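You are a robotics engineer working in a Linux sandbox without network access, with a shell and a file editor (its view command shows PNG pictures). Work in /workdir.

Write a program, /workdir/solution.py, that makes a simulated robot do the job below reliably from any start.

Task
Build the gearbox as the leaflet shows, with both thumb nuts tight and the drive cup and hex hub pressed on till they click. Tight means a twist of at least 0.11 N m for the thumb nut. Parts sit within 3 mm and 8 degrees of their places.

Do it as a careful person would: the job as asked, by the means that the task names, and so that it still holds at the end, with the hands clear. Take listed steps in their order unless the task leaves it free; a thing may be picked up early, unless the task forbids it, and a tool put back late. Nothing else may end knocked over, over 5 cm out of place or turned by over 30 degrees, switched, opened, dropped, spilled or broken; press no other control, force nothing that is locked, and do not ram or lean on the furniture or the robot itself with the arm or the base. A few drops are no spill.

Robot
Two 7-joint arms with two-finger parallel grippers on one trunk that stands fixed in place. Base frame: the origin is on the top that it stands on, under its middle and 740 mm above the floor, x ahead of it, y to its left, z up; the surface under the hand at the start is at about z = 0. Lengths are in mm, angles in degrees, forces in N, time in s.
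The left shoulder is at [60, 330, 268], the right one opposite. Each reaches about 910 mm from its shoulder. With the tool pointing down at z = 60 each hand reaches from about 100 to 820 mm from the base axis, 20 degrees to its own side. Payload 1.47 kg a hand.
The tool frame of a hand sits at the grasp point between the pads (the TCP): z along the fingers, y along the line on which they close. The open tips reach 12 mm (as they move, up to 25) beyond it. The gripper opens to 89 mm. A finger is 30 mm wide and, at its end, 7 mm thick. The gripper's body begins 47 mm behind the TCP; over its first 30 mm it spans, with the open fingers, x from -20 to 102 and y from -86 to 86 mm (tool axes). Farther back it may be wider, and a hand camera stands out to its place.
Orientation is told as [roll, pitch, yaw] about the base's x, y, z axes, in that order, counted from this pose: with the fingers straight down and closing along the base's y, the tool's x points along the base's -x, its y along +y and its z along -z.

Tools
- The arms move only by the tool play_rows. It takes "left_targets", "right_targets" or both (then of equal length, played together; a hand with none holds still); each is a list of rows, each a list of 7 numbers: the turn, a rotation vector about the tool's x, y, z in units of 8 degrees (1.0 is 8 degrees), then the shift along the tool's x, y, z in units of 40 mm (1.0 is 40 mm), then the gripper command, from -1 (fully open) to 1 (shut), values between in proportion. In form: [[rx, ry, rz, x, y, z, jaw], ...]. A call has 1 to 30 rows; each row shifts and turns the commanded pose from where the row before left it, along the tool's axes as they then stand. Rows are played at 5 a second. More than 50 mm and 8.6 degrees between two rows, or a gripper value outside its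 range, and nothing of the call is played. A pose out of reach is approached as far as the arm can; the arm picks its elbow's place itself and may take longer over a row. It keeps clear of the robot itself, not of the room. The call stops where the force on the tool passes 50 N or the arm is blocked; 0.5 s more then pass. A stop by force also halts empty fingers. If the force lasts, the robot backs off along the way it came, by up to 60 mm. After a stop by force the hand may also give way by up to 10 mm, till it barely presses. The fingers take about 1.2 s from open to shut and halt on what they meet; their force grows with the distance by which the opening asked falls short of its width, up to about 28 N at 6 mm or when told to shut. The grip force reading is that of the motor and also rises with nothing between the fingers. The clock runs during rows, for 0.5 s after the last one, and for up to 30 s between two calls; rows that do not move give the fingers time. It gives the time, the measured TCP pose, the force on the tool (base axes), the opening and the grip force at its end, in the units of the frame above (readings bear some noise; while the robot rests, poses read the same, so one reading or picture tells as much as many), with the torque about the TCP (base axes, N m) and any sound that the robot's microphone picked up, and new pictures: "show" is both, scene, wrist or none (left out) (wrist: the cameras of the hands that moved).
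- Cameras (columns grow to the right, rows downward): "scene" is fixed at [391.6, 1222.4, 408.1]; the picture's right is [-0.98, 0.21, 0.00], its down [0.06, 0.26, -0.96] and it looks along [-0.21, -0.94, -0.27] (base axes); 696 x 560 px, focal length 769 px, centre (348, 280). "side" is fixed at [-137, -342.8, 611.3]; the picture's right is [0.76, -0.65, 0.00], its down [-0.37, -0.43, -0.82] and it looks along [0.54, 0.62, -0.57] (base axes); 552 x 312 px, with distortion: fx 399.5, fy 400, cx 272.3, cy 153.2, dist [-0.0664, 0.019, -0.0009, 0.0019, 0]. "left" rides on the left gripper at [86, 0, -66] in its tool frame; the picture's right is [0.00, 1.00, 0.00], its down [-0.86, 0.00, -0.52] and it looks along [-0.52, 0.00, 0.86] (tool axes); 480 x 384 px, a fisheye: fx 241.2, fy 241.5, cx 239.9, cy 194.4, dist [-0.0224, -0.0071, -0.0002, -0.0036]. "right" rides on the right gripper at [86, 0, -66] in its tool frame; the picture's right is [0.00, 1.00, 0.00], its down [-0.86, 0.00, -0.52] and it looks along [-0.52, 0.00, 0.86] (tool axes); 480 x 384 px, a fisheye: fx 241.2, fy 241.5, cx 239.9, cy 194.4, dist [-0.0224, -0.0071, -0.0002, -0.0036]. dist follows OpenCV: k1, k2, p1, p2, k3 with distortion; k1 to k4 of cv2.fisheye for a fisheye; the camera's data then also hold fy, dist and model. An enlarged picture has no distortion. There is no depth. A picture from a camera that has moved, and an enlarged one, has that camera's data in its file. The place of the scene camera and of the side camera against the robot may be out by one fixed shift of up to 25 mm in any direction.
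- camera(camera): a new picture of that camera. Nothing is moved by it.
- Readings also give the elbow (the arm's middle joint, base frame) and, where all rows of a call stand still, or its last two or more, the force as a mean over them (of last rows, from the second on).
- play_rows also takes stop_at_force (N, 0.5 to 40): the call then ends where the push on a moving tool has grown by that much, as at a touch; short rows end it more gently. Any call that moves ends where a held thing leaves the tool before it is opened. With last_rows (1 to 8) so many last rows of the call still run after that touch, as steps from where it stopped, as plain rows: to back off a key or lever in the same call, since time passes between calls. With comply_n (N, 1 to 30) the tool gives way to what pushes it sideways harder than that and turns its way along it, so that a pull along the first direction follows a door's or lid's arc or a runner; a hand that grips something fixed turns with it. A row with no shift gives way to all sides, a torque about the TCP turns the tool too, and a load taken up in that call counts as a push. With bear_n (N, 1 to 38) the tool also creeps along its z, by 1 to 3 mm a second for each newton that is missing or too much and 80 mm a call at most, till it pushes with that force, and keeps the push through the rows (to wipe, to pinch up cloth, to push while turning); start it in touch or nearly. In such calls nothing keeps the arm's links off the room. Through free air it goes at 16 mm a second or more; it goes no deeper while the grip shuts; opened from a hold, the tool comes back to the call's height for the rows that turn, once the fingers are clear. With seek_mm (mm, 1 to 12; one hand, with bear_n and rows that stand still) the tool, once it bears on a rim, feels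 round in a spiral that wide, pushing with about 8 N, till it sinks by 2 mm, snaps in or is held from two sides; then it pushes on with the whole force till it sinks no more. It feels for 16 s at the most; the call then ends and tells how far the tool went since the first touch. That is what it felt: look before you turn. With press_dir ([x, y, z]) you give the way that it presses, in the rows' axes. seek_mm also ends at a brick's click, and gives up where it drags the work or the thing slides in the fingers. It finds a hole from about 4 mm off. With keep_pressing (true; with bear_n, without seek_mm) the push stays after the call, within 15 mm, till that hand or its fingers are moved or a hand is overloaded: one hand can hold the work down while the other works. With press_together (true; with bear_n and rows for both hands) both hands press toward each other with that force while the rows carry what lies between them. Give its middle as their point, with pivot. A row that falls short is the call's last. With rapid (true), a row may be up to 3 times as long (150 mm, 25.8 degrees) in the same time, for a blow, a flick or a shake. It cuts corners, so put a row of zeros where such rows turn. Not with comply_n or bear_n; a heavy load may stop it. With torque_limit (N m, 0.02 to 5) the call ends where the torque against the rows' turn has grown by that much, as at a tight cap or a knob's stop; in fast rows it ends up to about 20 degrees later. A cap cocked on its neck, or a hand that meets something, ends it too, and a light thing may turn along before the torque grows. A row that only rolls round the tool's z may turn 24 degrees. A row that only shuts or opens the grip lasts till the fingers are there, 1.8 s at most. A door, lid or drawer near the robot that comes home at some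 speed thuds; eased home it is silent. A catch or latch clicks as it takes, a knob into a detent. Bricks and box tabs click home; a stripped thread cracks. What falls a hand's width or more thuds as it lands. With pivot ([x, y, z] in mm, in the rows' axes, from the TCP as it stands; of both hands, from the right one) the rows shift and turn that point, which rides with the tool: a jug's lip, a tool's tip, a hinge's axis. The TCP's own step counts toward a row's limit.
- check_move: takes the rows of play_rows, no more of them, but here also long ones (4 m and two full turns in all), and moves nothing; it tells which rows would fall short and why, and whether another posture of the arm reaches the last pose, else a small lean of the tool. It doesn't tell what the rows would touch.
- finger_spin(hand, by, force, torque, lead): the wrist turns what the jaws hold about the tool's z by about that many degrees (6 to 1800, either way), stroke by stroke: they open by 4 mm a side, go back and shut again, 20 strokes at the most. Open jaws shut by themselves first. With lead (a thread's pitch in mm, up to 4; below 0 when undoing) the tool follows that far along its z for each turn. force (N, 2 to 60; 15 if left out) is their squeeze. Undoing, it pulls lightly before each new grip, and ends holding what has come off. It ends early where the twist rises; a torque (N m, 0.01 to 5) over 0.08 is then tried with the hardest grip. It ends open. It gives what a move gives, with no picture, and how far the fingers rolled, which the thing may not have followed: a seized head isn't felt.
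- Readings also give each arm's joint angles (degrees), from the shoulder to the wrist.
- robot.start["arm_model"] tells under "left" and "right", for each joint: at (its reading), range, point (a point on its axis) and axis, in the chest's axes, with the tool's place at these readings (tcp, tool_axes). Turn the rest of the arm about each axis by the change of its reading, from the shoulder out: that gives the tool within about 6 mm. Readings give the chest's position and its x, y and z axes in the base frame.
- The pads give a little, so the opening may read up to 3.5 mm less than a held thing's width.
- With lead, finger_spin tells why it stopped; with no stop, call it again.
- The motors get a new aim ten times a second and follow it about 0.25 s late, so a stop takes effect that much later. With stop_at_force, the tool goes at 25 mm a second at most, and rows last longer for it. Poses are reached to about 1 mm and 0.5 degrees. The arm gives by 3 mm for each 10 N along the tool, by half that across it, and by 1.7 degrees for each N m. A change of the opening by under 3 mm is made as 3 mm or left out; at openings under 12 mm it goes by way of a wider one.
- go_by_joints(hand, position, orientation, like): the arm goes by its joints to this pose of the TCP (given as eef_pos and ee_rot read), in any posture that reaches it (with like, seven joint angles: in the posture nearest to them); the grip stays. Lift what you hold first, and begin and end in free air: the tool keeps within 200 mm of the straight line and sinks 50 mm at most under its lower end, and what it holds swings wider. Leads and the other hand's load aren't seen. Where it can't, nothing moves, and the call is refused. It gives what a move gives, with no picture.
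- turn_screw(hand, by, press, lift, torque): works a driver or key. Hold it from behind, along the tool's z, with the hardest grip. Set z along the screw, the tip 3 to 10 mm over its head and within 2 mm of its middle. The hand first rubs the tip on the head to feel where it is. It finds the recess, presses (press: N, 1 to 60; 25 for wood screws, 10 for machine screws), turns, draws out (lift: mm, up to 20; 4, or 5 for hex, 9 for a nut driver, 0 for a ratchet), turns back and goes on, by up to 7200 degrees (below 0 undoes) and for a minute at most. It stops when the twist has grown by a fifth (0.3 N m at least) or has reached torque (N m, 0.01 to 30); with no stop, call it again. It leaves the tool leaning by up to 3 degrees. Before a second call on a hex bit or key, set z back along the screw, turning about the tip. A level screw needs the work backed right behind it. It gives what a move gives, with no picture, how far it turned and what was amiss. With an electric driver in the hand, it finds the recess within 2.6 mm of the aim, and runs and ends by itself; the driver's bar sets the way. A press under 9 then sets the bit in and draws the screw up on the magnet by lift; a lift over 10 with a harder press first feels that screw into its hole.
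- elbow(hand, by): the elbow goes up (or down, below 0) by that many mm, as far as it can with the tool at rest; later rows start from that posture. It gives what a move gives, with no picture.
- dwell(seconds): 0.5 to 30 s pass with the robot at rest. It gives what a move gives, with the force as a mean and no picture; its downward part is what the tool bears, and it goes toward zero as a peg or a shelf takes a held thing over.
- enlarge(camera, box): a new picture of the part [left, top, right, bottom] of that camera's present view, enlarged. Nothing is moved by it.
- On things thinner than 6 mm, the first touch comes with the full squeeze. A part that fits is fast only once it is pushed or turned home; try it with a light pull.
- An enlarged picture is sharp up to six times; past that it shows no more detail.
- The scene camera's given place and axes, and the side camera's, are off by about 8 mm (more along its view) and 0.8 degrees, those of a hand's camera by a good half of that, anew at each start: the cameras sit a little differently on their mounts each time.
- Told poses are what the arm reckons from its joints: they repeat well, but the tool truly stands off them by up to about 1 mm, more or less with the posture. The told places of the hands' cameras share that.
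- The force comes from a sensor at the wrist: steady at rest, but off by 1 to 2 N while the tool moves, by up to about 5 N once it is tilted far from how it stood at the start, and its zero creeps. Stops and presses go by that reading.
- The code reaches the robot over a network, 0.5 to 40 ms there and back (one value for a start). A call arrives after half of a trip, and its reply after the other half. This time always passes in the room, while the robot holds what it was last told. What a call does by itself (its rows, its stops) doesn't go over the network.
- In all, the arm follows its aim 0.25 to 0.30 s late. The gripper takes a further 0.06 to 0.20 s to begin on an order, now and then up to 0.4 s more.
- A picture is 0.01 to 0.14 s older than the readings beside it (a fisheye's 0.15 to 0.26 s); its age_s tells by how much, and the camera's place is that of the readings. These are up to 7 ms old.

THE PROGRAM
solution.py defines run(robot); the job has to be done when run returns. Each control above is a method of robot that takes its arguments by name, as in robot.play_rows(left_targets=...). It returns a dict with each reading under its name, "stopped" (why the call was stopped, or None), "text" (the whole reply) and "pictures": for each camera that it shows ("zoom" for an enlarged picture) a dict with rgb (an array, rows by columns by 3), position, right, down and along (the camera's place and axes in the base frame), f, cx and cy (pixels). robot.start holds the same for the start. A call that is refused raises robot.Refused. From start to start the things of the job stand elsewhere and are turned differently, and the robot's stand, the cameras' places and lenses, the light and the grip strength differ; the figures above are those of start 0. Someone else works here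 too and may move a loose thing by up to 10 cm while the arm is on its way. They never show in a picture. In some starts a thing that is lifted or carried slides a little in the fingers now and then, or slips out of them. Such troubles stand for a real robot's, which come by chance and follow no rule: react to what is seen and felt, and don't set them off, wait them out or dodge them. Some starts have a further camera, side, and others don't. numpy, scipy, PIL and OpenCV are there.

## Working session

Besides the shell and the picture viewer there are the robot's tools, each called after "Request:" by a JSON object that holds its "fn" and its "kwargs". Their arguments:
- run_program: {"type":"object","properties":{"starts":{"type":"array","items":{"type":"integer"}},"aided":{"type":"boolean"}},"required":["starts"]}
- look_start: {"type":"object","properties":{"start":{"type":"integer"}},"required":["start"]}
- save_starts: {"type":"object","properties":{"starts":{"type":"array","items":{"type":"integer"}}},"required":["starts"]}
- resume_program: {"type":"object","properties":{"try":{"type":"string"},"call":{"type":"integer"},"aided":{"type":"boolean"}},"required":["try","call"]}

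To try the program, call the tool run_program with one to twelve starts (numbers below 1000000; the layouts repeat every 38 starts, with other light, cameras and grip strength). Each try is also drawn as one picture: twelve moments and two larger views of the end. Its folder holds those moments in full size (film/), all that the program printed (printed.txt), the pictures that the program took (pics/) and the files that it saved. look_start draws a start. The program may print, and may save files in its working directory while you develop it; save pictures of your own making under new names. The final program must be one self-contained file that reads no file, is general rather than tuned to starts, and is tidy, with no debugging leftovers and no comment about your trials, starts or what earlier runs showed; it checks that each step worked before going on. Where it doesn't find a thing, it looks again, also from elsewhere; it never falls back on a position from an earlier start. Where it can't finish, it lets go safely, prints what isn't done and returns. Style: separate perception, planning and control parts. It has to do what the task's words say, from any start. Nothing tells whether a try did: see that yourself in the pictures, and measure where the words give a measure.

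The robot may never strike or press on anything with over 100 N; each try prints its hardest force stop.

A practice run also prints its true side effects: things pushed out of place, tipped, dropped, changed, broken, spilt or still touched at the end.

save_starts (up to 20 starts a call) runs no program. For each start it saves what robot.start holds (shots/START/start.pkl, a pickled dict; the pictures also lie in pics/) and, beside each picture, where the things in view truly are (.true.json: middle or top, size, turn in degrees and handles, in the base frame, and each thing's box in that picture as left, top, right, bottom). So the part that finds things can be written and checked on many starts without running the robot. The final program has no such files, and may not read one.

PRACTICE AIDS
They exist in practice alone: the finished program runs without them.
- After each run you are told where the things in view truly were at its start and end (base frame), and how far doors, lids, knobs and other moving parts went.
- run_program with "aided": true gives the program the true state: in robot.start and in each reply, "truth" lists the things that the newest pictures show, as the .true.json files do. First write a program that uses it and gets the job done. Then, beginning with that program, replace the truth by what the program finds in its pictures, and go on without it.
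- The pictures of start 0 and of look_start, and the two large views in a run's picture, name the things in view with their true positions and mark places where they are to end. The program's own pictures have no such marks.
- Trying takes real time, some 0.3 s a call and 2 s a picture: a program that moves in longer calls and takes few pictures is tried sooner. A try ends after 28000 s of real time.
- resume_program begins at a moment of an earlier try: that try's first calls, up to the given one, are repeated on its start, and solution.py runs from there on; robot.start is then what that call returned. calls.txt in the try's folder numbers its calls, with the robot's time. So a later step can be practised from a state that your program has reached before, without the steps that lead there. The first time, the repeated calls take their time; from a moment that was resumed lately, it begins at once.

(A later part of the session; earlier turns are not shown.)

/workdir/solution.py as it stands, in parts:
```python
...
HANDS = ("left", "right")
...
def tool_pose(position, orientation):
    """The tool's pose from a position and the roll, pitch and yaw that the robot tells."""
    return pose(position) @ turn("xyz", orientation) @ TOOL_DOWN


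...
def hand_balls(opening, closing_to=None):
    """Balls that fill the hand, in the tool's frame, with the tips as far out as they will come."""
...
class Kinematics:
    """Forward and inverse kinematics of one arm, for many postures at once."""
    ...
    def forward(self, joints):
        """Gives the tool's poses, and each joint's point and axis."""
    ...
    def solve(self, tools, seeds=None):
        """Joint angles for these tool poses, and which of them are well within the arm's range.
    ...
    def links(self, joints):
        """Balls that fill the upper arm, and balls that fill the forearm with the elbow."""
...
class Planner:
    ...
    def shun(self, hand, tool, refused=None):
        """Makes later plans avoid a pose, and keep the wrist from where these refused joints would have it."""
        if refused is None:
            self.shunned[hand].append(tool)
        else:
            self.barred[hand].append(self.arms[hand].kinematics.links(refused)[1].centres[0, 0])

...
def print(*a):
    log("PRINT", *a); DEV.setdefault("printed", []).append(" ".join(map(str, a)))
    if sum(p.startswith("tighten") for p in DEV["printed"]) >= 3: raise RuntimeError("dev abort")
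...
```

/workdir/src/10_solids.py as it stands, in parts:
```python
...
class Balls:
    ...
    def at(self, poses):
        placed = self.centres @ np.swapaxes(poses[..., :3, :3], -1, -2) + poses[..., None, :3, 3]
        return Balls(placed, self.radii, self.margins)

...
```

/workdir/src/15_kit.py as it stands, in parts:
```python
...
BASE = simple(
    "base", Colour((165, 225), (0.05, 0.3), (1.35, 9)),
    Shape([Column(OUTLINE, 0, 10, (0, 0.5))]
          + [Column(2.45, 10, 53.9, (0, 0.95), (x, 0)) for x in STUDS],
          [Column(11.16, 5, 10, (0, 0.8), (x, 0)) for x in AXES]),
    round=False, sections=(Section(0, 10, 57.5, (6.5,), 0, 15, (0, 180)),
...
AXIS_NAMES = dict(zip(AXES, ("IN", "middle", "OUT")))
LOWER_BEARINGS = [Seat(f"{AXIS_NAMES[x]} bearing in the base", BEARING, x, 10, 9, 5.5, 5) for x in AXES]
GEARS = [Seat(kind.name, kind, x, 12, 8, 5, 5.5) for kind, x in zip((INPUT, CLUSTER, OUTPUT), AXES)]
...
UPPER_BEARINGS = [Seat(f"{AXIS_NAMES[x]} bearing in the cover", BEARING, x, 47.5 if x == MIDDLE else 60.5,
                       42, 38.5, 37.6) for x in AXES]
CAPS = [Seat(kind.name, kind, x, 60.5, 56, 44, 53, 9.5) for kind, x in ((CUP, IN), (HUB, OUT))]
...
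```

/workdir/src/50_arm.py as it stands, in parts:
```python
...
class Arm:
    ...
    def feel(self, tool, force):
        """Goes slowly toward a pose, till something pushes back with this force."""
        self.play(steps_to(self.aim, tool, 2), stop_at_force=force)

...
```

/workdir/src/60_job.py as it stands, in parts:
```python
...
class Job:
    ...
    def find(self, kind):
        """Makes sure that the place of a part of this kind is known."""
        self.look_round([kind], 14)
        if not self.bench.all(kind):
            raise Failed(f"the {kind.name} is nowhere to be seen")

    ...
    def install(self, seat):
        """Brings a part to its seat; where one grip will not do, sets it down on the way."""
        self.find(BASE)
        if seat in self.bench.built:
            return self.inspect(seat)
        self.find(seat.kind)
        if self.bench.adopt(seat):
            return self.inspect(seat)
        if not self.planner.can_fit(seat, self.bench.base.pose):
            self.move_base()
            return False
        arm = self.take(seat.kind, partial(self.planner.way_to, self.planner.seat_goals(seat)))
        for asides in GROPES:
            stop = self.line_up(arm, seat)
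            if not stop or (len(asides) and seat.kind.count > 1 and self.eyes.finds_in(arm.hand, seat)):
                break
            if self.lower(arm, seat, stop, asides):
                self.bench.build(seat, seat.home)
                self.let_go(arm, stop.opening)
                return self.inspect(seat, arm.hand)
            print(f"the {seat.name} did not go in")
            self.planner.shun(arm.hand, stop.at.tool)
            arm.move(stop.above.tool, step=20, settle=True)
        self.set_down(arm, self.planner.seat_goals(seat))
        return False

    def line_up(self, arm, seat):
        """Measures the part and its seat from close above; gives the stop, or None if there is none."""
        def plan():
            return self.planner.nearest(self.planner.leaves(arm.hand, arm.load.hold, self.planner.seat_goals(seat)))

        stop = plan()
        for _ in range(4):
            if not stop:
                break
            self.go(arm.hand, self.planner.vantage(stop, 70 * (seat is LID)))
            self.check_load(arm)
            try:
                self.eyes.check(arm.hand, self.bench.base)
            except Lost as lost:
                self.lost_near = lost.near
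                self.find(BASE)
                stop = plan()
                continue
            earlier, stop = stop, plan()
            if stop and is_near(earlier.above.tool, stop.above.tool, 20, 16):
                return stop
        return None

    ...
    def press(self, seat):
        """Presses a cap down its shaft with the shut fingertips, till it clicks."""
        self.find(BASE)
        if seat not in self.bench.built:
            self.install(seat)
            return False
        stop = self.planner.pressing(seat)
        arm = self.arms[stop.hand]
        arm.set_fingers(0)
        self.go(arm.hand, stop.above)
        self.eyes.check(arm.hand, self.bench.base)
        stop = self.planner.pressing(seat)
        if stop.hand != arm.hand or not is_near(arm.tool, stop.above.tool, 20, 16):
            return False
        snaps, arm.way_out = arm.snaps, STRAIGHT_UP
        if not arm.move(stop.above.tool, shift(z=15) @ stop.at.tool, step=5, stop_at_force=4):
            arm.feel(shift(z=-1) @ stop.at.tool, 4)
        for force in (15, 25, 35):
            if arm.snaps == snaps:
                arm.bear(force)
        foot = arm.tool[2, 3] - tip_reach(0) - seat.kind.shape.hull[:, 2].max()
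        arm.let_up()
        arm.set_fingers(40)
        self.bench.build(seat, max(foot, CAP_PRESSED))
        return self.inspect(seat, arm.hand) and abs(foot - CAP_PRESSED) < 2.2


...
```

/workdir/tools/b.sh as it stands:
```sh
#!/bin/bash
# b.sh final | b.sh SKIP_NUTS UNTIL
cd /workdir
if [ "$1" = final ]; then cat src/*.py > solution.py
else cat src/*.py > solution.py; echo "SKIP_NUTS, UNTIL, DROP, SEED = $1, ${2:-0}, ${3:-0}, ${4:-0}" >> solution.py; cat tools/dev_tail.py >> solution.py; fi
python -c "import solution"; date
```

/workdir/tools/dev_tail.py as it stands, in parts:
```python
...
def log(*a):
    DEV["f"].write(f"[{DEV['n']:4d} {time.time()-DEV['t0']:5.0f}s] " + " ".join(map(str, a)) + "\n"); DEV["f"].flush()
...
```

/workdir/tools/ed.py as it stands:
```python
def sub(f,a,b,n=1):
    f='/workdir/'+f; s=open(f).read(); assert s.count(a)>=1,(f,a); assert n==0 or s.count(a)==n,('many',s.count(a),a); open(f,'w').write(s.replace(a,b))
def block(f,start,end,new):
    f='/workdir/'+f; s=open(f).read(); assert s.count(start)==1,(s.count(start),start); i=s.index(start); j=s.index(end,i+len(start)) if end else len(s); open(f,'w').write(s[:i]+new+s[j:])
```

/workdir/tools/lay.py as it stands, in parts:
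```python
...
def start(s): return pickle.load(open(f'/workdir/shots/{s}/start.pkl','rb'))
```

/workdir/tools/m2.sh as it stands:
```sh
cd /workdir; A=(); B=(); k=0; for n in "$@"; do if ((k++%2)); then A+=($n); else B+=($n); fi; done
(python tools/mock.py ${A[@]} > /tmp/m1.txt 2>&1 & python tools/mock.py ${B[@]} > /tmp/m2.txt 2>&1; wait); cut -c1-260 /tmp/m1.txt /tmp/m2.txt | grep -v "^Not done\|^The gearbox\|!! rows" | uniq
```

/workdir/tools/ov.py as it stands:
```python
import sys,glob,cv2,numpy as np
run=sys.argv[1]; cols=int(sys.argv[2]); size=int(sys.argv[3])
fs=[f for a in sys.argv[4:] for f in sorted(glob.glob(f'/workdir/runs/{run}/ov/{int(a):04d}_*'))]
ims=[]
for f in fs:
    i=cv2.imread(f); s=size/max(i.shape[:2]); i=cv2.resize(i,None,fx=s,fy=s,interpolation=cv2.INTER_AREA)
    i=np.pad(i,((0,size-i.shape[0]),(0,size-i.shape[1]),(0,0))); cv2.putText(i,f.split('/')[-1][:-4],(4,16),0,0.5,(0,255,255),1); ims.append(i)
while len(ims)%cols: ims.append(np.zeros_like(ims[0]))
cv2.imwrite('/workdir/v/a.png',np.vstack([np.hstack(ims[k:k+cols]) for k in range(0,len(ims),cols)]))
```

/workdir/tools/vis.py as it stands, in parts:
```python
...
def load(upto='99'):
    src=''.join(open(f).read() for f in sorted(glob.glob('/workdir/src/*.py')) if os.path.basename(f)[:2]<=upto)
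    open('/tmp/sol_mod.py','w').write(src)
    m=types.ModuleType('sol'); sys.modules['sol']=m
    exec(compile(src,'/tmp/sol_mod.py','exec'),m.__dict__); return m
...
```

```bash
cd /workdir && awk '/STEP fit the OUT thumb nut/{p=1} /DONE fit the OUT thumb nut/{p=0} p' runs/042_start222/log.txt | cut -c1-130 | sed 's/stopped in row.*/STOP/; s/stop_at_force/saf/; s/Tz [-0-9.]* //' | tail -n +61 | grep -v go_by; ls runs/042_start222/ov | sed -n '/^032[89]/p;/^0340/p'; python tools/ov.py 042_start222 3 420 329 335 340
```

```text
[ 350  1036s] load thumb nut 0.67 raw/used [ 0.  -0.1  0.1] [ 0. -0.  0.] 0.2
[ 351  1039s] measure base l 0.40 [324.7 198.3   0. ] t0.1 h-138.5 moved [0.3 0.8 0.9]
[ 357  1056s] identify base l [311.7 207.4] 0.75 [324.6 197.5  -0.9] t0.3 h-138.8 cpu 2
[ 361  1069s] load thumb nut 0.63 raw/used [-0.2  0.1 -0. ] [-0.1  0.  -0. ] 0.1
[ 362  1072s] measure base l 0.38 [324.5 198.6   0. ] t0.1 h-138.5 moved [-0.1  1.   0.9]
[ 368  1090s] identify base l [311.7 207.6] 0.74 [324.5 197.5  -1. ] t0.4 h-138.8 cpu 2
[ 372  1108s]     play_ l 15 {'saf': 4} [305.3  12.   38.5] [ 0.3 61.  60.3] w 17.7 F [-1.6 -1.1 -0.5] 5s  
[ 373  1111s]     play_ l 5 {'saf': 3} [305.8  11.6  30.6] [ 0.4 61.  60.3] w 17.7 F [-1.6 -0.7  0.4] 3s stopped
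[ 374  1113s]     play_ l 1  [305.8  11.6  30.5] [ 0.4 61.  60.3] w 24.9 F [-1.8 -0.7 -0.2] 2s  
[ 375  1115s]     play_ l 6  [305.5  12.4 105.7] [ 0.3 61.  60.3] w 24.9 F [-1.6 -1.  -0.5] 2s  
[ 376  1117s]     play_ l 1  [305.5  12.3 105.6] [ 0.3 61.  60.3] w 29.6 F [-1.4 -1.  -0.5] 2s  
[ 380  1124s] measure thumb nut l 0.77 [299.8  -0.1  -0.1] t0.1 h-101.4 moved [-0.4 -0.3 -0.1]
[ 380  1124s] close_on the thumb nut left [299.8   0.   29.9] lean 0 cost 0.4
[ 381  1129s]     play_ l 19 {'saf': 5} [299.8   0.5  29.9] [ 0.2  0.  90. ] w 29.6 F [-0.1 -0.1  0.3] 5s  
[ 382  1131s]     play_ l 1  [299.8   0.6  30. ] [ 0.2  0.  90. ] w 17.7 F [-0.3  0.   0.2] 2s  
[ 383  1133s]     play_ l 6  [299.7  -0.2 105.4] [ 0.   0.2 89.9] w 17.7 F [ 0.3 -0.4  0. ] 2s  
[ 386  1138s] load thumb nut 0.93 raw/used [-0.9 -1.  -0.1] [-0.3 -0.7 -0.4] 0.2
[ 387  1140s] measure base l 0.70 [324.8 196.9  -0.2] t0.1 h-138.7 moved [ 0.3 -0.6  0.8]
[ 388  1149s]     play_ l 16 {'saf': 3.0} [274.2 154.4  86.7] [ 0.  -0.4 60. ] w 17.7 F [ 0.  -0.4 -0.1] 9s  
[ 389  1154s]     play_ l 5 {'saf': 3.0} [274.6 154.   77. ] [-0.1 -0.4 60. ] w 17.7 F [-0.4  0.2  1.4] 5s  
[ 389  1154s] lower OUT thumb nut True foot 47.3
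[ 390  1157s]     play_ l 1  [274.4 154.2  76.7] [-0.1 -0.4 60. ] w 24.9 F [ 0.2 -0.2  0.2] 3s  
[ 391  1159s]     play_ l 6  [274.5 154.4 151.5] [-0.1 -0.4 60. ] w 24.9 F [ 0.1 -0.2 -0.3] 2s  
[ 392  1161s] measure base l 0.72 [325.2 196.7  -0.3] t0.1 h-138.2 moved [ 0.4 -0.2 -0.1]
[ 393  1163s] seated OUT thumb nut 47.96 0.74 [ 0.  -0.1 48. ] t0.4
0328_lo_thumb_nut_0.70.jpg
0329_me_base_0.40.jpg
0340_me_base_0.39.jpg
```

View /workdir/v/a.png

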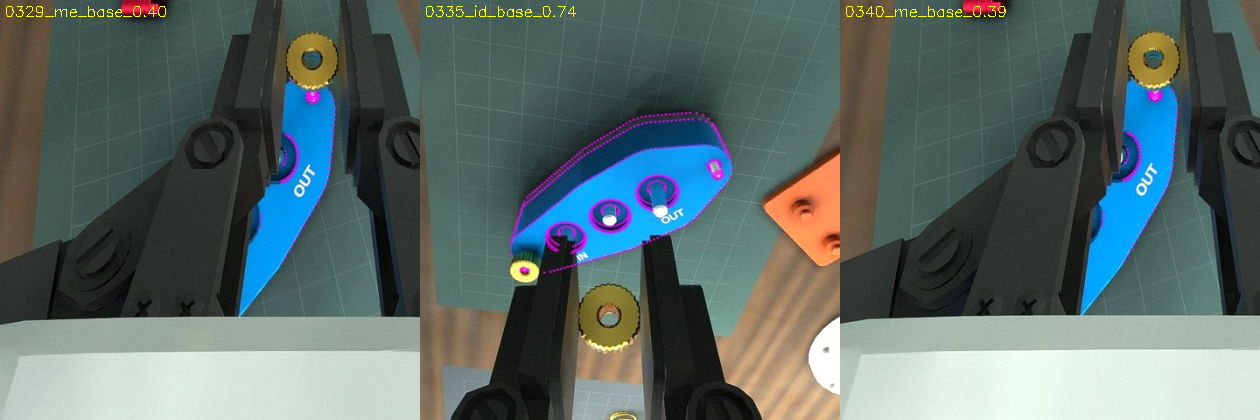

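```bash
cd /workdir && python - <<'EOF'
import sys; sys.path.insert(0,'tools')
from ed import *
sub('src/15_kit.py', "42, 38.5, 37.6)", "43, 38.5, 37.6)")
sub('src/15_kit.py', "BEARING, x, 10, 9, 5.5, 5)", "BEARING, x, 10, 9.2, 5.5, 5)")
sub('src/60_job.py', "for force in (15, 25, 35):", "for force in (15, 19, 25, 35):")
sub('src/60_job.py', """                self.lost_near = lost.near
                self.find(BASE)
""", """                self.planner.shun(arm.hand, stop.at.tool)
                self.lost_near = lost.near
                self.find(BASE)
""")
EOF
bash tools/b.sh final; awk 'length>120' solution.py | wc -l; bash tools/m2.sh 32 3 23 10 2>&1 | cut -c1-220; cat src/10_solids.py | head -120
```

```text
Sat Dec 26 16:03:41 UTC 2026
0
3 30s calls 325 swings 97 bear:r30>30 bear:l30>30 gear:l15>15 gear:l30>30 gear:r35 arc228 gear:l60 arc264 bear:l30>30 bear:l30>30 bear:l30>30 cup:r45>REST90 cup:r45>45 hub:l28>60
10 30s calls 308 swings 88 bear:r30>30 bear:l30>30 bear:l30>30 nut:l15>15 gear:r35 arc156 gear:r60 arc264 bear:l30>30 bear:l30>30 bear:l30>30 cup:r30>REST90 cup:r30>60 hub:r28>60
32 19s calls 294 swings 84 bear:l30>30 gear:r35 arc240 nut:l60>60 gear:l35 arc156 bear:l30>30 bear:l30>30 cup:r30>60 hub:r58>30
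23 38s calls 313 swings 80 base:l0>REST0 bear:l30>30 bear:l30>30 cove:l15>15 gear:l35 arc240 gear:l35 arc240 bear:l30>30 bear:l30>30 bear:l30>30 cup:l0>REST90 cup:l60>30 hub:l43>45
# ======================================================================================
# Solids: shapes to draw, to match and to keep clear of
# ======================================================================================

class Column:
    """An upright solid, round or with any outline, with bevels at its foot and its top.

    As a hole, its bevels flare outward. Unless it is drawn, its edges are not looked for.
    """

    def __init__(self, section, foot, top, bevels=(0.0, 0.0), at=(0.0, 0.0), drawn=True):
        self.foot, self.top, self.bevels, self.drawn = foot, top, bevels, drawn
        self.at = np.array(at, float)
        self.corners = None if np.isscalar(section) else np.array(section, float)
        self.radius = float(section if self.corners is None else np.hypot(*self.corners.T).max())

    @cached_property
    def table(self):
        """The signed distance to the outline on a grid, the grid's half size and its cell."""
        half = np.abs(self.corners).max(axis=0) + 2
        cell = max(0.1, half.max() / 500)
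        grid = np.zeros((2 * half[::-1] / cell).astype(int) + 2, np.uint8)
        cv2.fillPoly(grid, [np.round((self.corners + half) / cell * 16).astype(np.int32)], 1, shift=4)
        inside = cv2.distanceTransform(grid, cv2.DIST_L2, 5)
        outside = cv2.distanceTransform(1 - grid, cv2.DIST_L2, 5)
        return (inside - outside - grid) * cell, half, cell

    def inset(self, points):
        """How far these points lie inside the section."""
        x, y = points[..., 0] - self.at[0], points[..., 1] - self.at[1]
        if self.corners is None:
            return self.radius - np.sqrt(x * x + y * y)
        table, half, cell = self.table
        near_x, near_y = np.clip(x, -half[0], half[0]), np.clip(y, -half[1], half[1])
        inset = table[((near_y + half[1]) / cell + 0.5).astype(int),
                      ((near_x + half[0]) / cell + 0.5).astype(int)]
        beyond = np.sqrt((x - near_x) ** 2 + (y - near_y) ** 2)
        return np.sign(inset) * np.sqrt(inset ** 2 + beyond ** 2 - 1.7 * inset * beyond)

    def depth(self, points, hole=False):
        """How far these points lie inside the column."""
        inset = self.inset(points)
        ends = []
        for bevel, within in zip(self.bevels, (points[..., 2] - self.foot, self.top - points[..., 2])):
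            if hole and bevel:
                inset = np.maximum(inset, (inset + bevel - within) * 0.7)
                within = within + 1.0
            elif bevel:
                within = np.minimum(within, (inset + within - bevel) * 0.7)
            ends.append(within)
        return np.minimum(inset, np.minimum(*ends))

    def gap(self, points):
        """How far these points lie from the column; negative inside."""
        beside = -self.inset(points)
        beyond = np.maximum(self.foot - points[..., 2], points[..., 2] - self.top)
        return (np.sqrt(np.maximum(beside, 0) ** 2 + np.maximum(beyond, 0) ** 2)
                + np.minimum(np.maximum(beside, beyond), 0))

    def rim(self, height, inward=0.0, spacing=0.8):
        """Points round the section at this height, with their tangents."""
        if self.corners is None:
            outward = polygon(max(24, int(2 * np.pi * self.radius / spacing)), 1.0)
            xy = outward * self.radius
        else:
            sides = np.roll(self.corners, -1, axis=0) - self.corners
            counts = np.maximum(1, np.linalg.norm(sides, axis=1) / (1.5 * spacing)).astype(int)
            side = np.repeat(np.arange(len(sides)), counts)
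            share = np.concatenate([(np.arange(n) + 0.5) / n for n in counts])
            xy = self.corners[side] + sides[side] * share[:, None]
            outward = unit(sides[side, ::-1] * (1, -1))
        xy = xy + self.at - inward * outward
        return np.c_[xy, np.full(len(xy), height), -outward[:, 1], outward[:, 0], 0 * xy[:, 0]]

    def edges(self, hole=False):
        rims = []
        for end, bevel, way in zip((self.foot, self.top), self.bevels, (1, -1)):
            rims.append(self.rim(end, -bevel if hole else bevel))
            if bevel >= 0.7:
                rims.append(self.rim(end + way * bevel))
        return np.vstack(rims)

    def contours(self, eye):
        """Points on the two lines along which the wall turns away from the eye."""
        toward = eye[:2] - self.at
        away = np.hypot(*toward)
        if away < 1.05 * self.radius or not self.drawn:
            return np.empty((0, 6))
        if self.corners is None:
            angles = np.arctan2(toward[1], toward[0]) + np.arccos(self.radius / away) * np.array([-1, 1])
            sides = self.radius * np.c_[np.cos(angles), np.sin(angles)]
        else:
            bearing = self.corners @ (toward[1], -toward[0]) / ((toward - self.corners) @ toward)
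            sides = self.corners[[bearing.argmin(), bearing.argmax()]]
        spacing = 0.7 / max(away / distance(eye, np.r_[self.at, self.top]), 0.3)
        return np.vstack([upright_line(self.at + side, self.foot + self.bevels[0] + 0.4,
                                       self.top - self.bevels[1], spacing) for side in sides])


class Shape:
    """A part as columns less holes, in its own frame, with z up as it is built in."""

    def __init__(self, solids, holes=(), marks=()):
        self.solids, self.holes, self.marks = solids, holes, marks
        self.hull = np.vstack([solid.rim(z, spacing=3.0)[:, :3] for solid in solids
                               for z in (solid.foot, solid.top)])
        self.middle = (self.hull.min(axis=0) + self.hull.max(axis=0)) / 2
        self.size = float(np.linalg.norm(self.hull - self.middle, axis=1).max())

    @cached_property
    def edges(self):
        edges = np.vstack([solid.edges() for solid in self.solids if solid.drawn]
                          + [hole.edges(hole=True) for hole in self.holes] + list(self.marks))
        return edges[np.abs(self.depth(edges[:, :3])) < 0.4]

    def depth(self, points):
        """How far these points lie inside the part; negative outside."""
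        depth = reduce(np.maximum, [solid.depth(points) for solid in self.solids])
        return reduce(np.minimum, [-hole.depth(points, hole=True) for hole in self.holes], depth)
```

```bash
cd /workdir && ls runs | grep -E "^0(2[1-9]|3|4)" | sed -E 's/_start/ /' | awk '{l=$2%38; a[l]=a[l]" "$1} END{for(i=0;i<38;i++) printf "%d:%s; ", i, a[i]}'; echo
```

```text
0: 023; 1: 025; 2:; 3: 025 027 038; 4: 027 039 040; 5:; 6: 021 022; 7:; 8: 022; 9: 023; 10: 041; 11:; 12: 030 033 034 035 036 037; 13: 039; 14:; 15:; 16: 024 026 028 029 041; 17:; 18: 042; 19:; 20:; 21: 039; 22:; 23:; 24:; 25:; 26: 032 038; 27: 039 040; 28:; 29:; 30:; 31:; 32: 031 033 034 042; 33:; 34:; 35:; 36:; 37:; 
```

```bash
cd /workdir && bash tools/b.sh 1 0 0 0
```

```text
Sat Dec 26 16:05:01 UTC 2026
```

Request:
{"fn": "run_program", "kwargs": {"starts": [265,251,250,245]}}

```text
start 265: the program ran to its end; ended at 856 s after 517 calls; force stops 0; side effects: none; picture: runs/043_start265/film.png
truly, at the start (base frame, mm): gearbox base middle [160.0, -49.0, 27.0], turned -172.0 degrees; skate bearing middle [172.0, 242.0, 17.0], turned -98.0 degrees; skate bearing middle [166.0, 201.0, 17.0], turned -98.0 degrees; skate bearing middle [160.0, 159.0, 17.0], turned -98.0 degrees; skate bearing middle [213.0, 236.0, 17.0], turned -98.0 degrees; skate bearing middle [207.0, 195.0, 17.0], turned -98.0 degrees; skate bearing middle [202.0, 153.0, 17.0], turned -98.0 degrees; input gear middle [160.0, 63.0, 28.0], turned 11.0 degrees; cluster gear middle [383.0, -243.0, 21.0], turned 12.0 degrees; output gear middle [292.0, -210.0, 28.0], turned -103.0 degrees; gearbox cover middle [338.0, 190.0, 16.0], turned -8.0 degrees; thumb nut middle [94.0, 168.0, 7.0], turned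 -47.0 degrees; thumb nut middle [309.0, 72.0, 7.0], turned -91.0 degrees; drive cup middle [266.0, 0.0, 8.0], turned -9.0 degrees; hex hub middle [408.0, 12.0, 8.0], turned -145.0 degrees; leaflet middle [554.0, -81.0, 133.0], turned -89.0 degrees
truly, at the end (base frame, mm): gearbox base middle [356.0, -1.0, 27.0], turned -120.0 degrees; skate bearing middle [342.0, -25.0, 41.0], turned 143.0 degrees; skate bearing middle [358.0, 2.0, 41.0], turned -142.0 degrees; skate bearing middle [342.0, -26.0, 9.0], turned -101.0 degrees; skate bearing middle [374.0, 29.0, 41.0], turned -3.0 degrees; skate bearing middle [358.0, 2.0, 9.0], turned -93.0 degrees; skate bearing middle [374.0, 29.0, 9.0], turned -56.0 degrees; input gear middle [374.0, 29.0, 33.0], turned 11.0 degrees; cluster gear middle [358.0, 2.0, 26.0], turned -9.0 degrees; output gear middle [341.0, -26.0, 33.0], turned -73.0 degrees; gearbox cover middle [356.0, -1.0, 26.0], turned -120.0 degrees; thumb nut middle [388.0, 53.0, 54.0], turned -141.0 degrees; thumb nut middle [324.0, -55.0, 54.0], turned 59.0 degrees; drive cup middle [266.0, 0.0, 8.0], turned -9.0 degrees; hex hub middle [410.0, 12.0, 8.0], turned -145.0 degrees; shock body middle [250.0, 620.0, 75.0], turned -90.0 degrees
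^^^^^^^^^^^^^^^^^^^^^^^^^^^^
  File "solution.py", line 1373, in search
    self.bench.note(thing)
    ~~~~~~~~~~~~~~~^^^^^^^
  File "solution.py", line 1157, in note
    self.things += [thing] * new
                   ~~~~~~~~^~~~~
TypeError: can't multiply sequence by non-int of type 'numpy.bool'

1710s 517 calls; 7 troubles; fit the drive cup: the drive cup is not where it was fit the drive cup: the drive cup is not where it was

start 251: the program ran to its end; ended at 685 s after 432 calls; force stops 0; side effects: none; picture: runs/043_start251/film.png
truly, at the start (base frame, mm): gearbox base middle [417.0, 337.0, 27.0], turned -94.0 degrees; skate bearing middle [189.0, 333.0, 17.0], turned -64.0 degrees; skate bearing middle [207.0, 295.0, 17.0], turned -64.0 degrees; skate bearing middle [226.0, 257.0, 17.0], turned -64.0 degrees; skate bearing middle [227.0, 351.0, 17.0], turned -64.0 degrees; skate bearing middle [245.0, 313.0, 17.0], turned -64.0 degrees; skate bearing middle [263.0, 276.0, 17.0], turned -64.0 degrees; input gear middle [267.0, 205.0, 28.0], turned 2.0 degrees; cluster gear middle [203.0, 80.0, 21.0], turned 87.0 degrees; output gear middle [459.0, 182.0, 28.0], turned -150.0 degrees; gearbox cover middle [223.0, 441.0, 16.0], turned 174.0 degrees; thumb nut middle [407.0, -46.0, 7.0], turned -7.0 degrees; thumb nut middle [328.0, 44.0, 7.0], turned -136.0 degrees; drive cup middle [476.0, -4.0, 8.0], turned 32.0 degrees; hex hub middle [314.0, 131.0, 8.0], turned 125.0 degrees; leaflet middle [615.0, 95.0, 133.0], turned -91.0 degrees
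truly, at the end (base frame, mm): gearbox base middle [400.0, 76.0, 27.0], turned -91.0 degrees; skate bearing middle [400.0, 48.0, 41.0], turned -160.0 degrees; skate bearing middle [401.0, 111.0, 41.0], turned 41.0 degrees; skate bearing middle [400.0, 79.0, 9.0], turned -47.0 degrees; skate bearing middle [400.0, 79.0, 41.0], turned 6.0 degrees; skate bearing middle [400.0, 48.0, 9.0], turned 58.0 degrees; skate bearing middle [400.0, 110.0, 9.0], turned -77.0 degrees; input gear middle [401.0, 111.0, 33.0], turned -13.0 degrees; cluster gear middle [400.0, 79.0, 26.0], turned 11.0 degrees; output gear middle [400.0, 48.0, 33.0], turned 148.0 degrees; gearbox cover middle [400.0, 76.0, 26.0], turned -91.0 degrees; thumb nut middle [399.0, 13.0, 54.0], turned -12.0 degrees; thumb nut middle [401.0, 139.0, 54.0], turned -97.0 degrees; drive cup middle [401.0, 111.0, 58.0], turned -57.0 degrees; hex hub middle [400.0, 48.0, 57.0], turned 90.0 degrees; shock body middle [300.0, 770.0, 75.0], turned -90.0 degrees
1455s 432 calls; 0 troubles; The gearbox is built.

start 250: the program ran to its end; ended at 1049 s after 706 calls; force stops 0; side effects: none; picture: runs/043_start250/film.png
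truly, at the start (base frame, mm): gearbox base middle [180.0, 398.0, 27.0], turned -94.0 degrees; skate bearing middle [271.0, 503.0, 17.0], turned -103.0 degrees; skate bearing middle [262.0, 462.0, 17.0], turned -103.0 degrees; skate bearing middle [253.0, 421.0, 17.0], turned -103.0 degrees; skate bearing middle [312.0, 494.0, 17.0], turned -103.0 degrees; skate bearing middle [303.0, 453.0, 17.0], turned -103.0 degrees; skate bearing middle [294.0, 412.0, 17.0], turned -103.0 degrees; input gear middle [246.0, -94.0, 28.0], turned -119.0 degrees; cluster gear middle [460.0, 126.0, 21.0], turned 28.0 degrees; output gear middle [414.0, 209.0, 28.0], turned 61.0 degrees; gearbox cover middle [309.0, 287.0, 16.0], turned 70.0 degrees; thumb nut middle [445.0, 286.0, 7.0], turned 65.0 degrees; thumb nut middle [96.0, 150.0, 7.0], turned 118.0 degrees; drive cup middle [331.0, 105.0, 8.0], turned -172.0 degrees; hex hub middle [463.0, 38.0, 8.0], turned 50.0 degrees; leaflet middle [619.0, 180.0, 133.0], turned -90.0 degrees
truly, at the end (base frame, mm): gearbox base middle [381.0, 264.0, 27.0], turned -120.0 degrees; skate bearing middle [398.0, 294.0, 41.0], turned -163.0 degrees; skate bearing middle [367.0, 240.0, 9.0], turned 134.0 degrees; skate bearing middle [383.0, 267.0, 9.0], turned -16.0 degrees; skate bearing middle [367.0, 240.0, 41.0], turned -150.0 degrees; skate bearing middle [383.0, 267.0, 41.0], turned -50.0 degrees; skate bearing middle [398.0, 294.0, 9.0], turned -148.0 degrees; input gear middle [398.0, 294.0, 33.0], turned -29.0 degrees; cluster gear middle [383.0, 267.0, 26.0], turned 28.0 degrees; output gear middle [367.0, 240.0, 33.0], turned 74.0 degrees; gearbox cover middle [381.0, 265.0, 26.0], turned -120.0 degrees; thumb nut middle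 [412.0, 319.0, 54.0], turned 45.0 degrees; thumb nut middle [350.0, 210.0, 54.0], turned 83.0 degrees; drive cup middle [398.0, 294.0, 58.0], turned -105.0 degrees; hex hub middle [367.0, 240.0, 57.0], turned 149.0 degrees; filament spool middle [584.0, -432.0, 96.0], turned 50.0 degrees
2080s 706 calls; 11 troubles; the middle bearing in the base did not go in The gearbox is built.

start 245: the program ran to its end; ended at 517 s after 341 calls; force stops 0; side effects: none; picture: runs/043_start245/film.png
truly, at the start (base frame, mm): gearbox base middle [405.0, -338.0, 27.0], turned 53.0 degrees; skate bearing middle [112.0, -98.0, 17.0], turned -77.0 degrees; skate bearing middle [121.0, -139.0, 17.0], turned -77.0 degrees; skate bearing middle [131.0, -180.0, 17.0], turned -77.0 degrees; skate bearing middle [153.0, -89.0, 17.0], turned -77.0 degrees; skate bearing middle [162.0, -130.0, 17.0], turned -77.0 degrees; skate bearing middle [172.0, -171.0, 17.0], turned -77.0 degrees; input gear middle [254.0, -304.0, 28.0], turned 176.0 degrees; cluster gear middle [371.0, -463.0, 21.0], turned 79.0 degrees; output gear middle [104.0, -519.0, 28.0], turned 2.0 degrees; gearbox cover middle [387.0, -152.0, 16.0], turned 60.0 degrees; thumb nut middle [190.0, -353.0, 7.0], turned 140.0 degrees; thumb nut middle [190.0, -242.0, 7.0], turned 142.0 degrees; drive cup middle [324.0, -542.0, 8.0], turned -3.0 degrees; hex hub middle [496.0, -501.0, 8.0], turned -55.0 degrees; leaflet middle [616.0, -236.0, 133.0], turned -90.0 degrees
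truly, at the end (base frame, mm): gearbox base middle [403.0, -338.0, 27.0], turned 54.0 degrees; skate bearing middle [112.0, -99.0, 17.0], turned -77.0 degrees; skate bearing middle [121.0, -140.0, 17.0], turned -77.0 degrees; skate bearing middle [401.0, -340.0, 9.0], turned -45.0 degrees; skate bearing middle [153.0, -90.0, 17.0], turned -77.0 degrees; skate bearing middle [420.0, -315.0, 9.0], turned 145.0 degrees; skate bearing middle [383.0, -366.0, 9.0], turned 1.0 degrees; input gear middle [383.0, -366.0, 33.0], turned -166.0 degrees; cluster gear middle [402.0, -340.0, 26.0], turned 94.0 degrees; output gear middle [420.0, -315.0, 33.0], turned 3.0 degrees; gearbox cover middle [403.0, -337.0, 26.0], turned 54.0 degrees; thumb nut middle [366.0, -388.0, 54.0], turned 106.0 degrees; thumb nut middle [440.0, -287.0, 54.0], turned -172.0 degrees; drive cup middle [324.0, -542.0, 8.0], turned -3.0 degrees; hex hub middle [496.0, -501.0, 8.0], turned -55.0 degrees; leaflet middle [616.0, -236.0, 133.0], turned -90.0 degrees
re}")
    ~~~~~^^^^^^^^^^^^^^^^^^^^^^
  File "solution.py", line 2869, in print
    if sum(p.startswith("tighten") for p in DEV["printed"]) >= 3: raise RuntimeError("dev abort")
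                                                                  ^^^^^^^^^^^^^^^^^^^^^^^^^^^^^^^
RuntimeError: dev abort

1002s 341 calls; 4 troubles; tighten the OUT thumb nut: a move of the left arm was refused: it found no way there; nothing moved tighten the OUT thumb nut: the base left the fingers
```

```bash
cd /workdir; for r in 043_start265 043_start250 043_start245; do echo == $r; grep "PRINT\|REFUSED" runs/$r/log.txt | sed -E 's/([0-9]\.[0-9])[0-9]+/\1/g' | cut -c1-230; done
```

```text
== 043_start265
[ 212   497s] PRINT fit the cluster gear: the fingers shut to 0.0 mm on the cluster gear
[ 220   516s] PRINT fit the cluster gear: the cluster gear is not where it was
[ 280   705s] PRINT fit the IN thumb nut: the thumb nut left the fingers
[ 293   734s] PRINT fit the IN thumb nut: the thumb nut is not where it was
[ 362  1027s] PRINT fit the OUT thumb nut: the thumb nut is not where it was
[ 465  1452s] PRINT fit the drive cup: neither hand can get at the drive cup
[ 469  1511s] PRINT fit the drive cup: the drive cup is not where it was
[ 483  1556s] PRINT fit the drive cup: the drive cup is not where it was
== 043_start250
[  74   177s] PRINT bring the base within both hands' reach: the base left the fingers
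[ 147   334s] PRINT fit the middle bearing in the base: the middle bearing in the base does not stand in its place
[ 174   436s] PRINT the middle bearing in the base did not go in
[ 200   522s] PRINT the middle bearing in the base did not go in
[ 228   616s] PRINT the middle bearing in the base did not go in
[ 256   698s] PRINT the middle bearing in the base did not go in
[ 295   835s] PRINT the middle bearing in the base did not go in
[ 317   900s] PRINT the middle bearing in the base did not go in
[ 320   906s] PRINT fit the middle bearing in the base: the bearing left the fingers
[ 341   966s] PRINT fit the middle bearing in the base: the bearing left the fingers
[ 367  1049s] PRINT the middle bearing in the base did not go in
[ 706  2080s] PRINT The gearbox is built.
== 043_start245
[ 172   412s] PRINT fit the output gear: the fingers shut to 0.0 mm on the output gear
[ 181   436s] PRINT fit the output gear: the output gear is not where it was
[ 326   938s] REFUSED go_by_joints {'hand': 'left', 'position': [341.7, -346.3, 259.5], 'orientation': [-0.1, 49.7, 157.8], 'like': [76.0, 33.6, 0.0, 80.0, -56.3, 47.8, 86.7]} it found no way there; nothing moved
[ 326   938s] PRINT tighten the OUT thumb nut: a move of the left arm was refused: it found no way there; nothing moved
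[ 329   945s] REFUSED go_by_joints {'hand': 'left', 'position': [357.0, -383.2, 149.5], 'orientation': [-0.1, 49.7, 157.8], 'like': [74.9, 50.0, 0.0, 69.8, -61.4, 43.8, 93.3]} it found no way there; nothing moved
[ 329   945s] PRINT tighten the OUT thumb nut: a move of the left arm was refused: it found no way there; nothing moved
[ 341  1002s] PRINT tighten the OUT thumb nut: the base left the fingers
```

```bash
cd /workdir && cat > tools/st.sh <<'EOF'
#!/bin/bash
# st.sh RUN from to [moves]  compact log
awk -v a=$2 -v b=$3 '{n=$0; sub(/^\[ */,"",n); n=n+0} n>=a && n<=b' /workdir/runs/$1/log.txt | sed -E 's/stopped in row.*/STOP/; s/stop_at_force/saf/; s/Tz [-0-9.]* [0-9]+s//; s/^\[ *([0-9]+) +[0-9]+s\] +/\1 /; s/ +/ /g; s/\[ /[/g' | cut -c1-140 | if [ -z "$4" ]; then grep -v "go_by\|play_"; else cat; fi
EOF
chmod +x tools/st.sh; tools/st.sh 043_start245 160 184 1; echo; tools/st.sh 043_start245 300 341 1
```

```text
160 measure base r 0.73 [399.9 -338.6 0.1] t0.2 h52.2 moved [-0.5 -0. -0.1]
161 play_ r 15 {'saf': 4.0} [399.2 -338.1 69.1] [-0.3 0.2 -120.1] w 7.6 F [-0.2 -0.1 0. ] 
162 play_ r 6 {'saf': 4.0} [399.6 -338.2 59.8] [-0.3 0.2 -120.1] w 7.6 F [-0.7 -0.1 2.5] 
162 lower cluster gear True foot 5.7
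163 play_ r 1 [399.4 -338.1 58.9] [-0.3 0.2 -120.1] w 15.6 F [0.1 -0.2 0.1] 
164 play_ r 6 [399.4 -338.1 134.2] [-0.3 0.2 -120.1] w 15.6 F [-0.1 0. -0.2] 
165 measure base r 0.70 [400.3 -338.9 0.1] t0.1 h52.6 moved [0.4 -0.3 0.1]
166 seated cluster gear 4.93 0.69 [0.1 0.8 4.9] t0.4
166 DONE fit the cluster gear
166 STEP fit the output gear
167 play_ r 1 [399.4 -338.1 134.1] [-0.3 0.2 -120.1] w 19.6 F [0. 0.1 -0.1] 
168 go_by r [110.1 -520.5 138.9] [-0.4 -14.6 165. ] w 19.6 F [-0.6 -0.3 -0.3] 
170 measure output gear r 0.84 [104.2 -518. 0. ] t0.4 h-147.6 moved [-1.2 0.9 0.1]
170 close_on the output gear right [109. -519.4 64.1] lean 15 cost 1.4
171 play_ r 17 {'saf': 5} [108.9 -519.4 64.3] [-0.3 -14.8 165. ] w 19.6 F [-0.4 0. -0.1] 
172 play_ r 1 [108.9 -519.4 64.3] [-0.3 -14.7 165. ] w 0.0 F [-0.3 -0.1 -0.1] 
172 PRINT fit the output gear: the fingers shut to 0.0 mm on the output gear
173 play_ r 1 [108.9 -519.4 64.3] [-0.3 -14.7 165. ] w 16.1 F [-0.5 -0.1 -0.1] 
174 play_ r 6 [109.4 -519.2 139.1] [-0.3 -14.7 165. ] w 16.1 F [-0.3 0.1 -0.1] 
175 play_ r 1 [109.5 -519.2 139. ] [-0.3 -14.7 165. ] w 20.0 F [-0.5 0.2 -0.2] 
176 go_by r [109.3 -519.6 138.9] [14.8 -0.3 74.8] w 20.0 F [-0.5 -0.1 -0.3] 
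177 go_by r [109.2 -519.3 138.6] [0.3 14.6 -14.9] w 20.0 F [-0.3 0. -0.5] 
179 measure output gear r 0.05 [105.7 -527.4 -0. ] t0.0 h-166.2 moved [1.5 -9.4 -0. ]
181 identify output gear r [90. -445.5] 0.68 [85.3 -440.2 4. ] t44.2 h-78.2 cpu 1
181 PRINT fit the output gear: the output gear is not where it was
182 go_by r [97.6 -474.8 130. ] [20.8 -9.7 75.7] w 20.0 F [-0.3 0.1 -0.6] 
184 measure output gear r 0.78 [86.4 -441.1 3.8] t43.8 h-78.4 moved [1.2 -1. -0.2]
184 close_on the output gear right [98.8 -475.8 54.8] lean 22 cost 1.5

300 play_ r 1 [225.2 -615.7 350. ] [-0.2 0.1 120.1] w 29.9 F [0.3 0.1 0.2] 
301 go_by l [419.6 -251.5 257.7] [0.3 34.4 142.9] w 18.9 F [-0.6 0.1 -0.3] 
302 go_by l [582.1 363.3 324.6] [-6.6 17.8 -165.9] w 18.9 F [-0.2 -0.1 0.2] 
303 go_by l [225.2 615.7 349.8] [-0.1 0.2 -120.1] w 18.9 F [0.1 0. 0. ] 
305 go_by r [314. -389.2 224.3] [-0.1 -7.6 165. ] w 29.9 F [-0.1 0. 0.1] 
306 go_by r [195.1 -239.2 104.4] [0.5 -14.8 -149.9] w 29.9 F [0.1 0.1 0.5] 
308 measure thumb nut r 0.69 [189.5 -241.7 0. ] t0.1 h156.1 moved [-1. 0.1 0. ]
308 close_on the thumb nut right [194.1 -239.1 29.3] lean 15 cost 2.2
309 play_ r 17 {'saf': 5} [194.4 -239.2 29.9] [0.1 -14.9 -150. ] w 29.9 F [0.2 -0.3 0.6] 
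310 play_ r 1 [194.5 -239.1 30. ] [0.1 -14.9 -150. ] w 17.7 F [0.1 -0.3 0.6] 
311 play_ r 6 [193.8 -239.1 105. ] [0.1 -14.9 -150. ] w 17.7 F [0.1 -0.2 -0.1] 
312 go_by r [443.2 -280.7 157.4] [-0.3 -15.2 -105.1] w 17.7 F [0.5 -0.2 0.4] 
314 load thumb nut 0.78 raw/used [-0.7 0.8 -0.1] [-0.3 0.5 -0.3] 0.2
315 measure base r 0.67 [401.1 -338.3 -0.2] t0.3 h52.7 moved [-0.9 0.3 -0.2]
316 play_ r 16 {'saf': 3.0} [441.8 -279.9 86.8] [-0.3 -15.2 -105.1] w 17.7 F [0.4 -0.2 0.5] 
317 play_ r 5 {'saf': 3.0} [442.2 -279.8 77.5] [-0.3 -15.2 -105. ] w 17.7 F [0.6 -0.3 0.5] 
317 lower OUT thumb nut True foot 47.9
318 play_ r 1 [442.2 -279.8 77.4] [-0.3 -15.2 -105. ] w 24.8 F [0.5 -0.3 0.7] 
319 play_ r 6 [441.5 -280.7 152.1] [-0.2 -15.1 -105. ] w 24.8 F [0.4 -0.1 0.5] 
320 measure base r 0.70 [400.7 -338.4 -0.2] t0.3 h52.9 moved [-0.4 -0.1 0. ]
321 seated OUT thumb nut 47.68 0.67 [-0.1 0.2 47.7] t0.3
321 DONE fit the OUT thumb nut
321 STEP tighten the OUT thumb nut
322 play_ l 1 [225.2 615.6 349.8] [-0.1 0.2 -120.1] w 30.8 F [0.1 0. 0. ] 
323 go_by r [225.3 -615.1 349.8] [0.2 0. 120.1] w 24.8 F [0.1 -0.1 0.4] 
325 go_by l [603.3 348.3 338.8] [-16.1 23.2 -157.5] w 30.8 F [0.1 0.2 0.1] 
326 REFUSED go_by_joints {'hand': 'left', 'position': [341.7107178934205, -346.37175185524893, 259.5192552901966], 'orientation': [-0.119112
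326 PRINT tighten the OUT thumb nut: a move of the left arm was refused: it found no way there; nothing moved
327 go_by l [563.8 347.3 448.6] [-16. 23.2 -157.5] w 30.8 F [-0.1 -0.1 0.3] 
328 go_by l [636.4 -12.5 334. ] [-12.9 39.7 -177.1] w 30.8 F [-0.5 0. 0.2] 
329 REFUSED go_by_joints {'hand': 'left', 'position': [357.09095357409075, -383.296653350135, 149.51925529019664], 'orientation': [-0.119112
329 PRINT tighten the OUT thumb nut: a move of the left arm was refused: it found no way there; nothing moved
330 play_ r 1 [225.5 -615.7 349.3] [0.2 0. 120.1] w 69.7 F [-0.1 -0.2 0.5] 
331 go_by l [602.7 7.5 443.2] [-12.9 39.8 -177.2] w 30.8 F [-0.4 -0.1 0.1] 
332 go_by l [520.2 472.7 406.1] [-15. 15.8 -148.1] w 30.8 F [-0.2 0.1 -0.1] 
333 go_by l [225.2 616.4 349.9] [0.1 0. -120. ] w 30.8 F [-0.1 0.1 0.2] 
335 go_by r [410.3 -326. 97.8] [0.4 0.2 52.9] w 69.7 F [0.1 0. 0.4] 
337 measure base r 0.65 [401.2 -338.3 0.3] t0.2 h53.0 moved [0.5 0.1 0.5]
337 close_on the base right [410.2 -326.2 24. ] lean 0 cost 1.0
338 play_ r 17 {'saf': 5} [410.7 -326. 23.4] [0. 0. 52.9] w 69.7 F [0.1 0. 0.7] 
339 play_ r 1 [410.8 -325.9 23.7] [-0.1 0. 52.9] w 57.5 F [0. 0. 1.] 
340 play_ r 6 [410.3 -325.9 98.1] [0. 0.4 53. ] w 12.9 F [0.2 0.1 0.3] STOP
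341 PRINT tighten the OUT thumb nut: the base left the fingers
341 Traceback (most recent call last):
```

```bash
cd /workdir && bash tools/b.sh final >/dev/null && cat > tools/refu3.py <<'EOF'
import sys, pickle, numpy as np
sys.path.insert(0,'/workdir')
from solution import *
np.set_printoptions(suppress=True, precision=0, linewidth=200)
st = pickle.load(open('shots/17/start.pkl','rb'))
KK = {h: Kinematics(st['arm_model'][h], np.array(st['chest position'])) for h in HANDS}
L,R=KK['left'],KK['right']
P=tool_pose([225.3,-615.1,349.8],[0.2,0,120.1]); jr=R.solve(P[None])[0][0]; print('park',jr)
up,fo=R.links(jr); print('right upper',up.centres[0]); print('right pts',R.forward(jr)[1][0])
def show(tag,T=None,j=None):
    if j is None: j=L.solve(T[None])[0][0]
    T=L.forward(j)[0][0]; u,f=L.links(j); hb=hand_balls(31).at(T[None])
    pts=L.forward(j)[1][0]
    d=lambda c: np.linalg.norm(c[:,None]-up.centres[0][None],axis=2).min(axis=0)
    print(tag,j,'wrist',f.centres[0,0],'stretch',round(np.linalg.norm(pts[5]-L.shoulder)),'fore->upper balls',d(f.centres[0]),'hand',(np.linalg.norm(hb.centres[0][:,None]-up.centres[0][None],axis=2)-hb.radii[:,None]).min(axis=0),'elbow',pts[3])
show('ref1',j=np.array([76.0,33.6,0,80,-56.3,47.8,86.7]))
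show('ref2',j=np.array([74.9,50,0,69.8,-61.4,43.8,93.3]))
import re
for l in open('runs/043_start245/log.txt'):
    m=re.match(r'\[ *(\d+) .*?\] +(\w+) (l) .*?\[([^\]]*)\] \[([^\]]*)\] w',l)
    if m and 280<int(m[1])<302: show(m[1]+m[2],tool_pose(np.array(m[4].split(),float),np.array(m[5].split(),float)))
EOF
python tools/refu3.py
```

```text
park [-60. -29.   0. 124.  -0.  85.   0.]
right upper [[  60. -330.  268.]
 [  36. -289.  356.]
 [  11. -247.  443.]]
right pts [[  60. -330.  268.]
 [  60. -330.  268.]
 [ -11. -209.  525.]
 [  12. -248.  550.]
 [ 188. -549.  597.]
 [ 188. -549.  597.]
 [ 226. -615.  500.]]
ref1 [ 76.  34.   0.  80. -56.  48.  87.] wrist [ 193. -205.  417.] stretch 571 fore->upper balls [236. 189. 188.] hand [145. 102. 115.] elbow [110. 130. 483.]
ref2 [ 75.  50.   0.  70. -61.  44.  93.] wrist [ 215. -244.  313.] stretch 596 fore->upper balls [183. 189. 218.] hand [ 86. 111. 182.] elbow [127.  81. 416.]
283play_ [ 58.  44.   0.  90. -43.  17.  59.] wrist [ 345. -129.  254.] stretch 540 fore->upper balls [350. 352. 356.] hand [256. 274. 319.] elbow [188. 124. 441.]
284play_ [ 58.  44.   0.  91. -43.  17.  59.] wrist [ 345. -128.  254.] stretch 540 fore->upper balls [349. 352. 356.] hand [256. 273. 318.] elbow [188. 124. 441.]
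296play_ [ 58.  44.   0.  91. -43.  17.  60.] wrist [ 345. -128.  254.] stretch 540 fore->upper balls [349. 352. 356.] hand [255. 273. 318.] elbow [188. 124. 441.]
297play_ [ 59.  36.   0.  91. -33.  23.  49.] wrist [ 332. -130.  323.] stretch 537 fore->upper balls [343. 338. 341.] hand [266. 263. 290.] elbow [170. 144. 472.]
301go_by [ 61.  21.   0.  98. -25.  32.  41.] wrist [302. -98. 429.] stretch 517 fore->upper balls [371. 335. 326.] hand [289. 273. 264.] elbow [135. 196. 523.]
```

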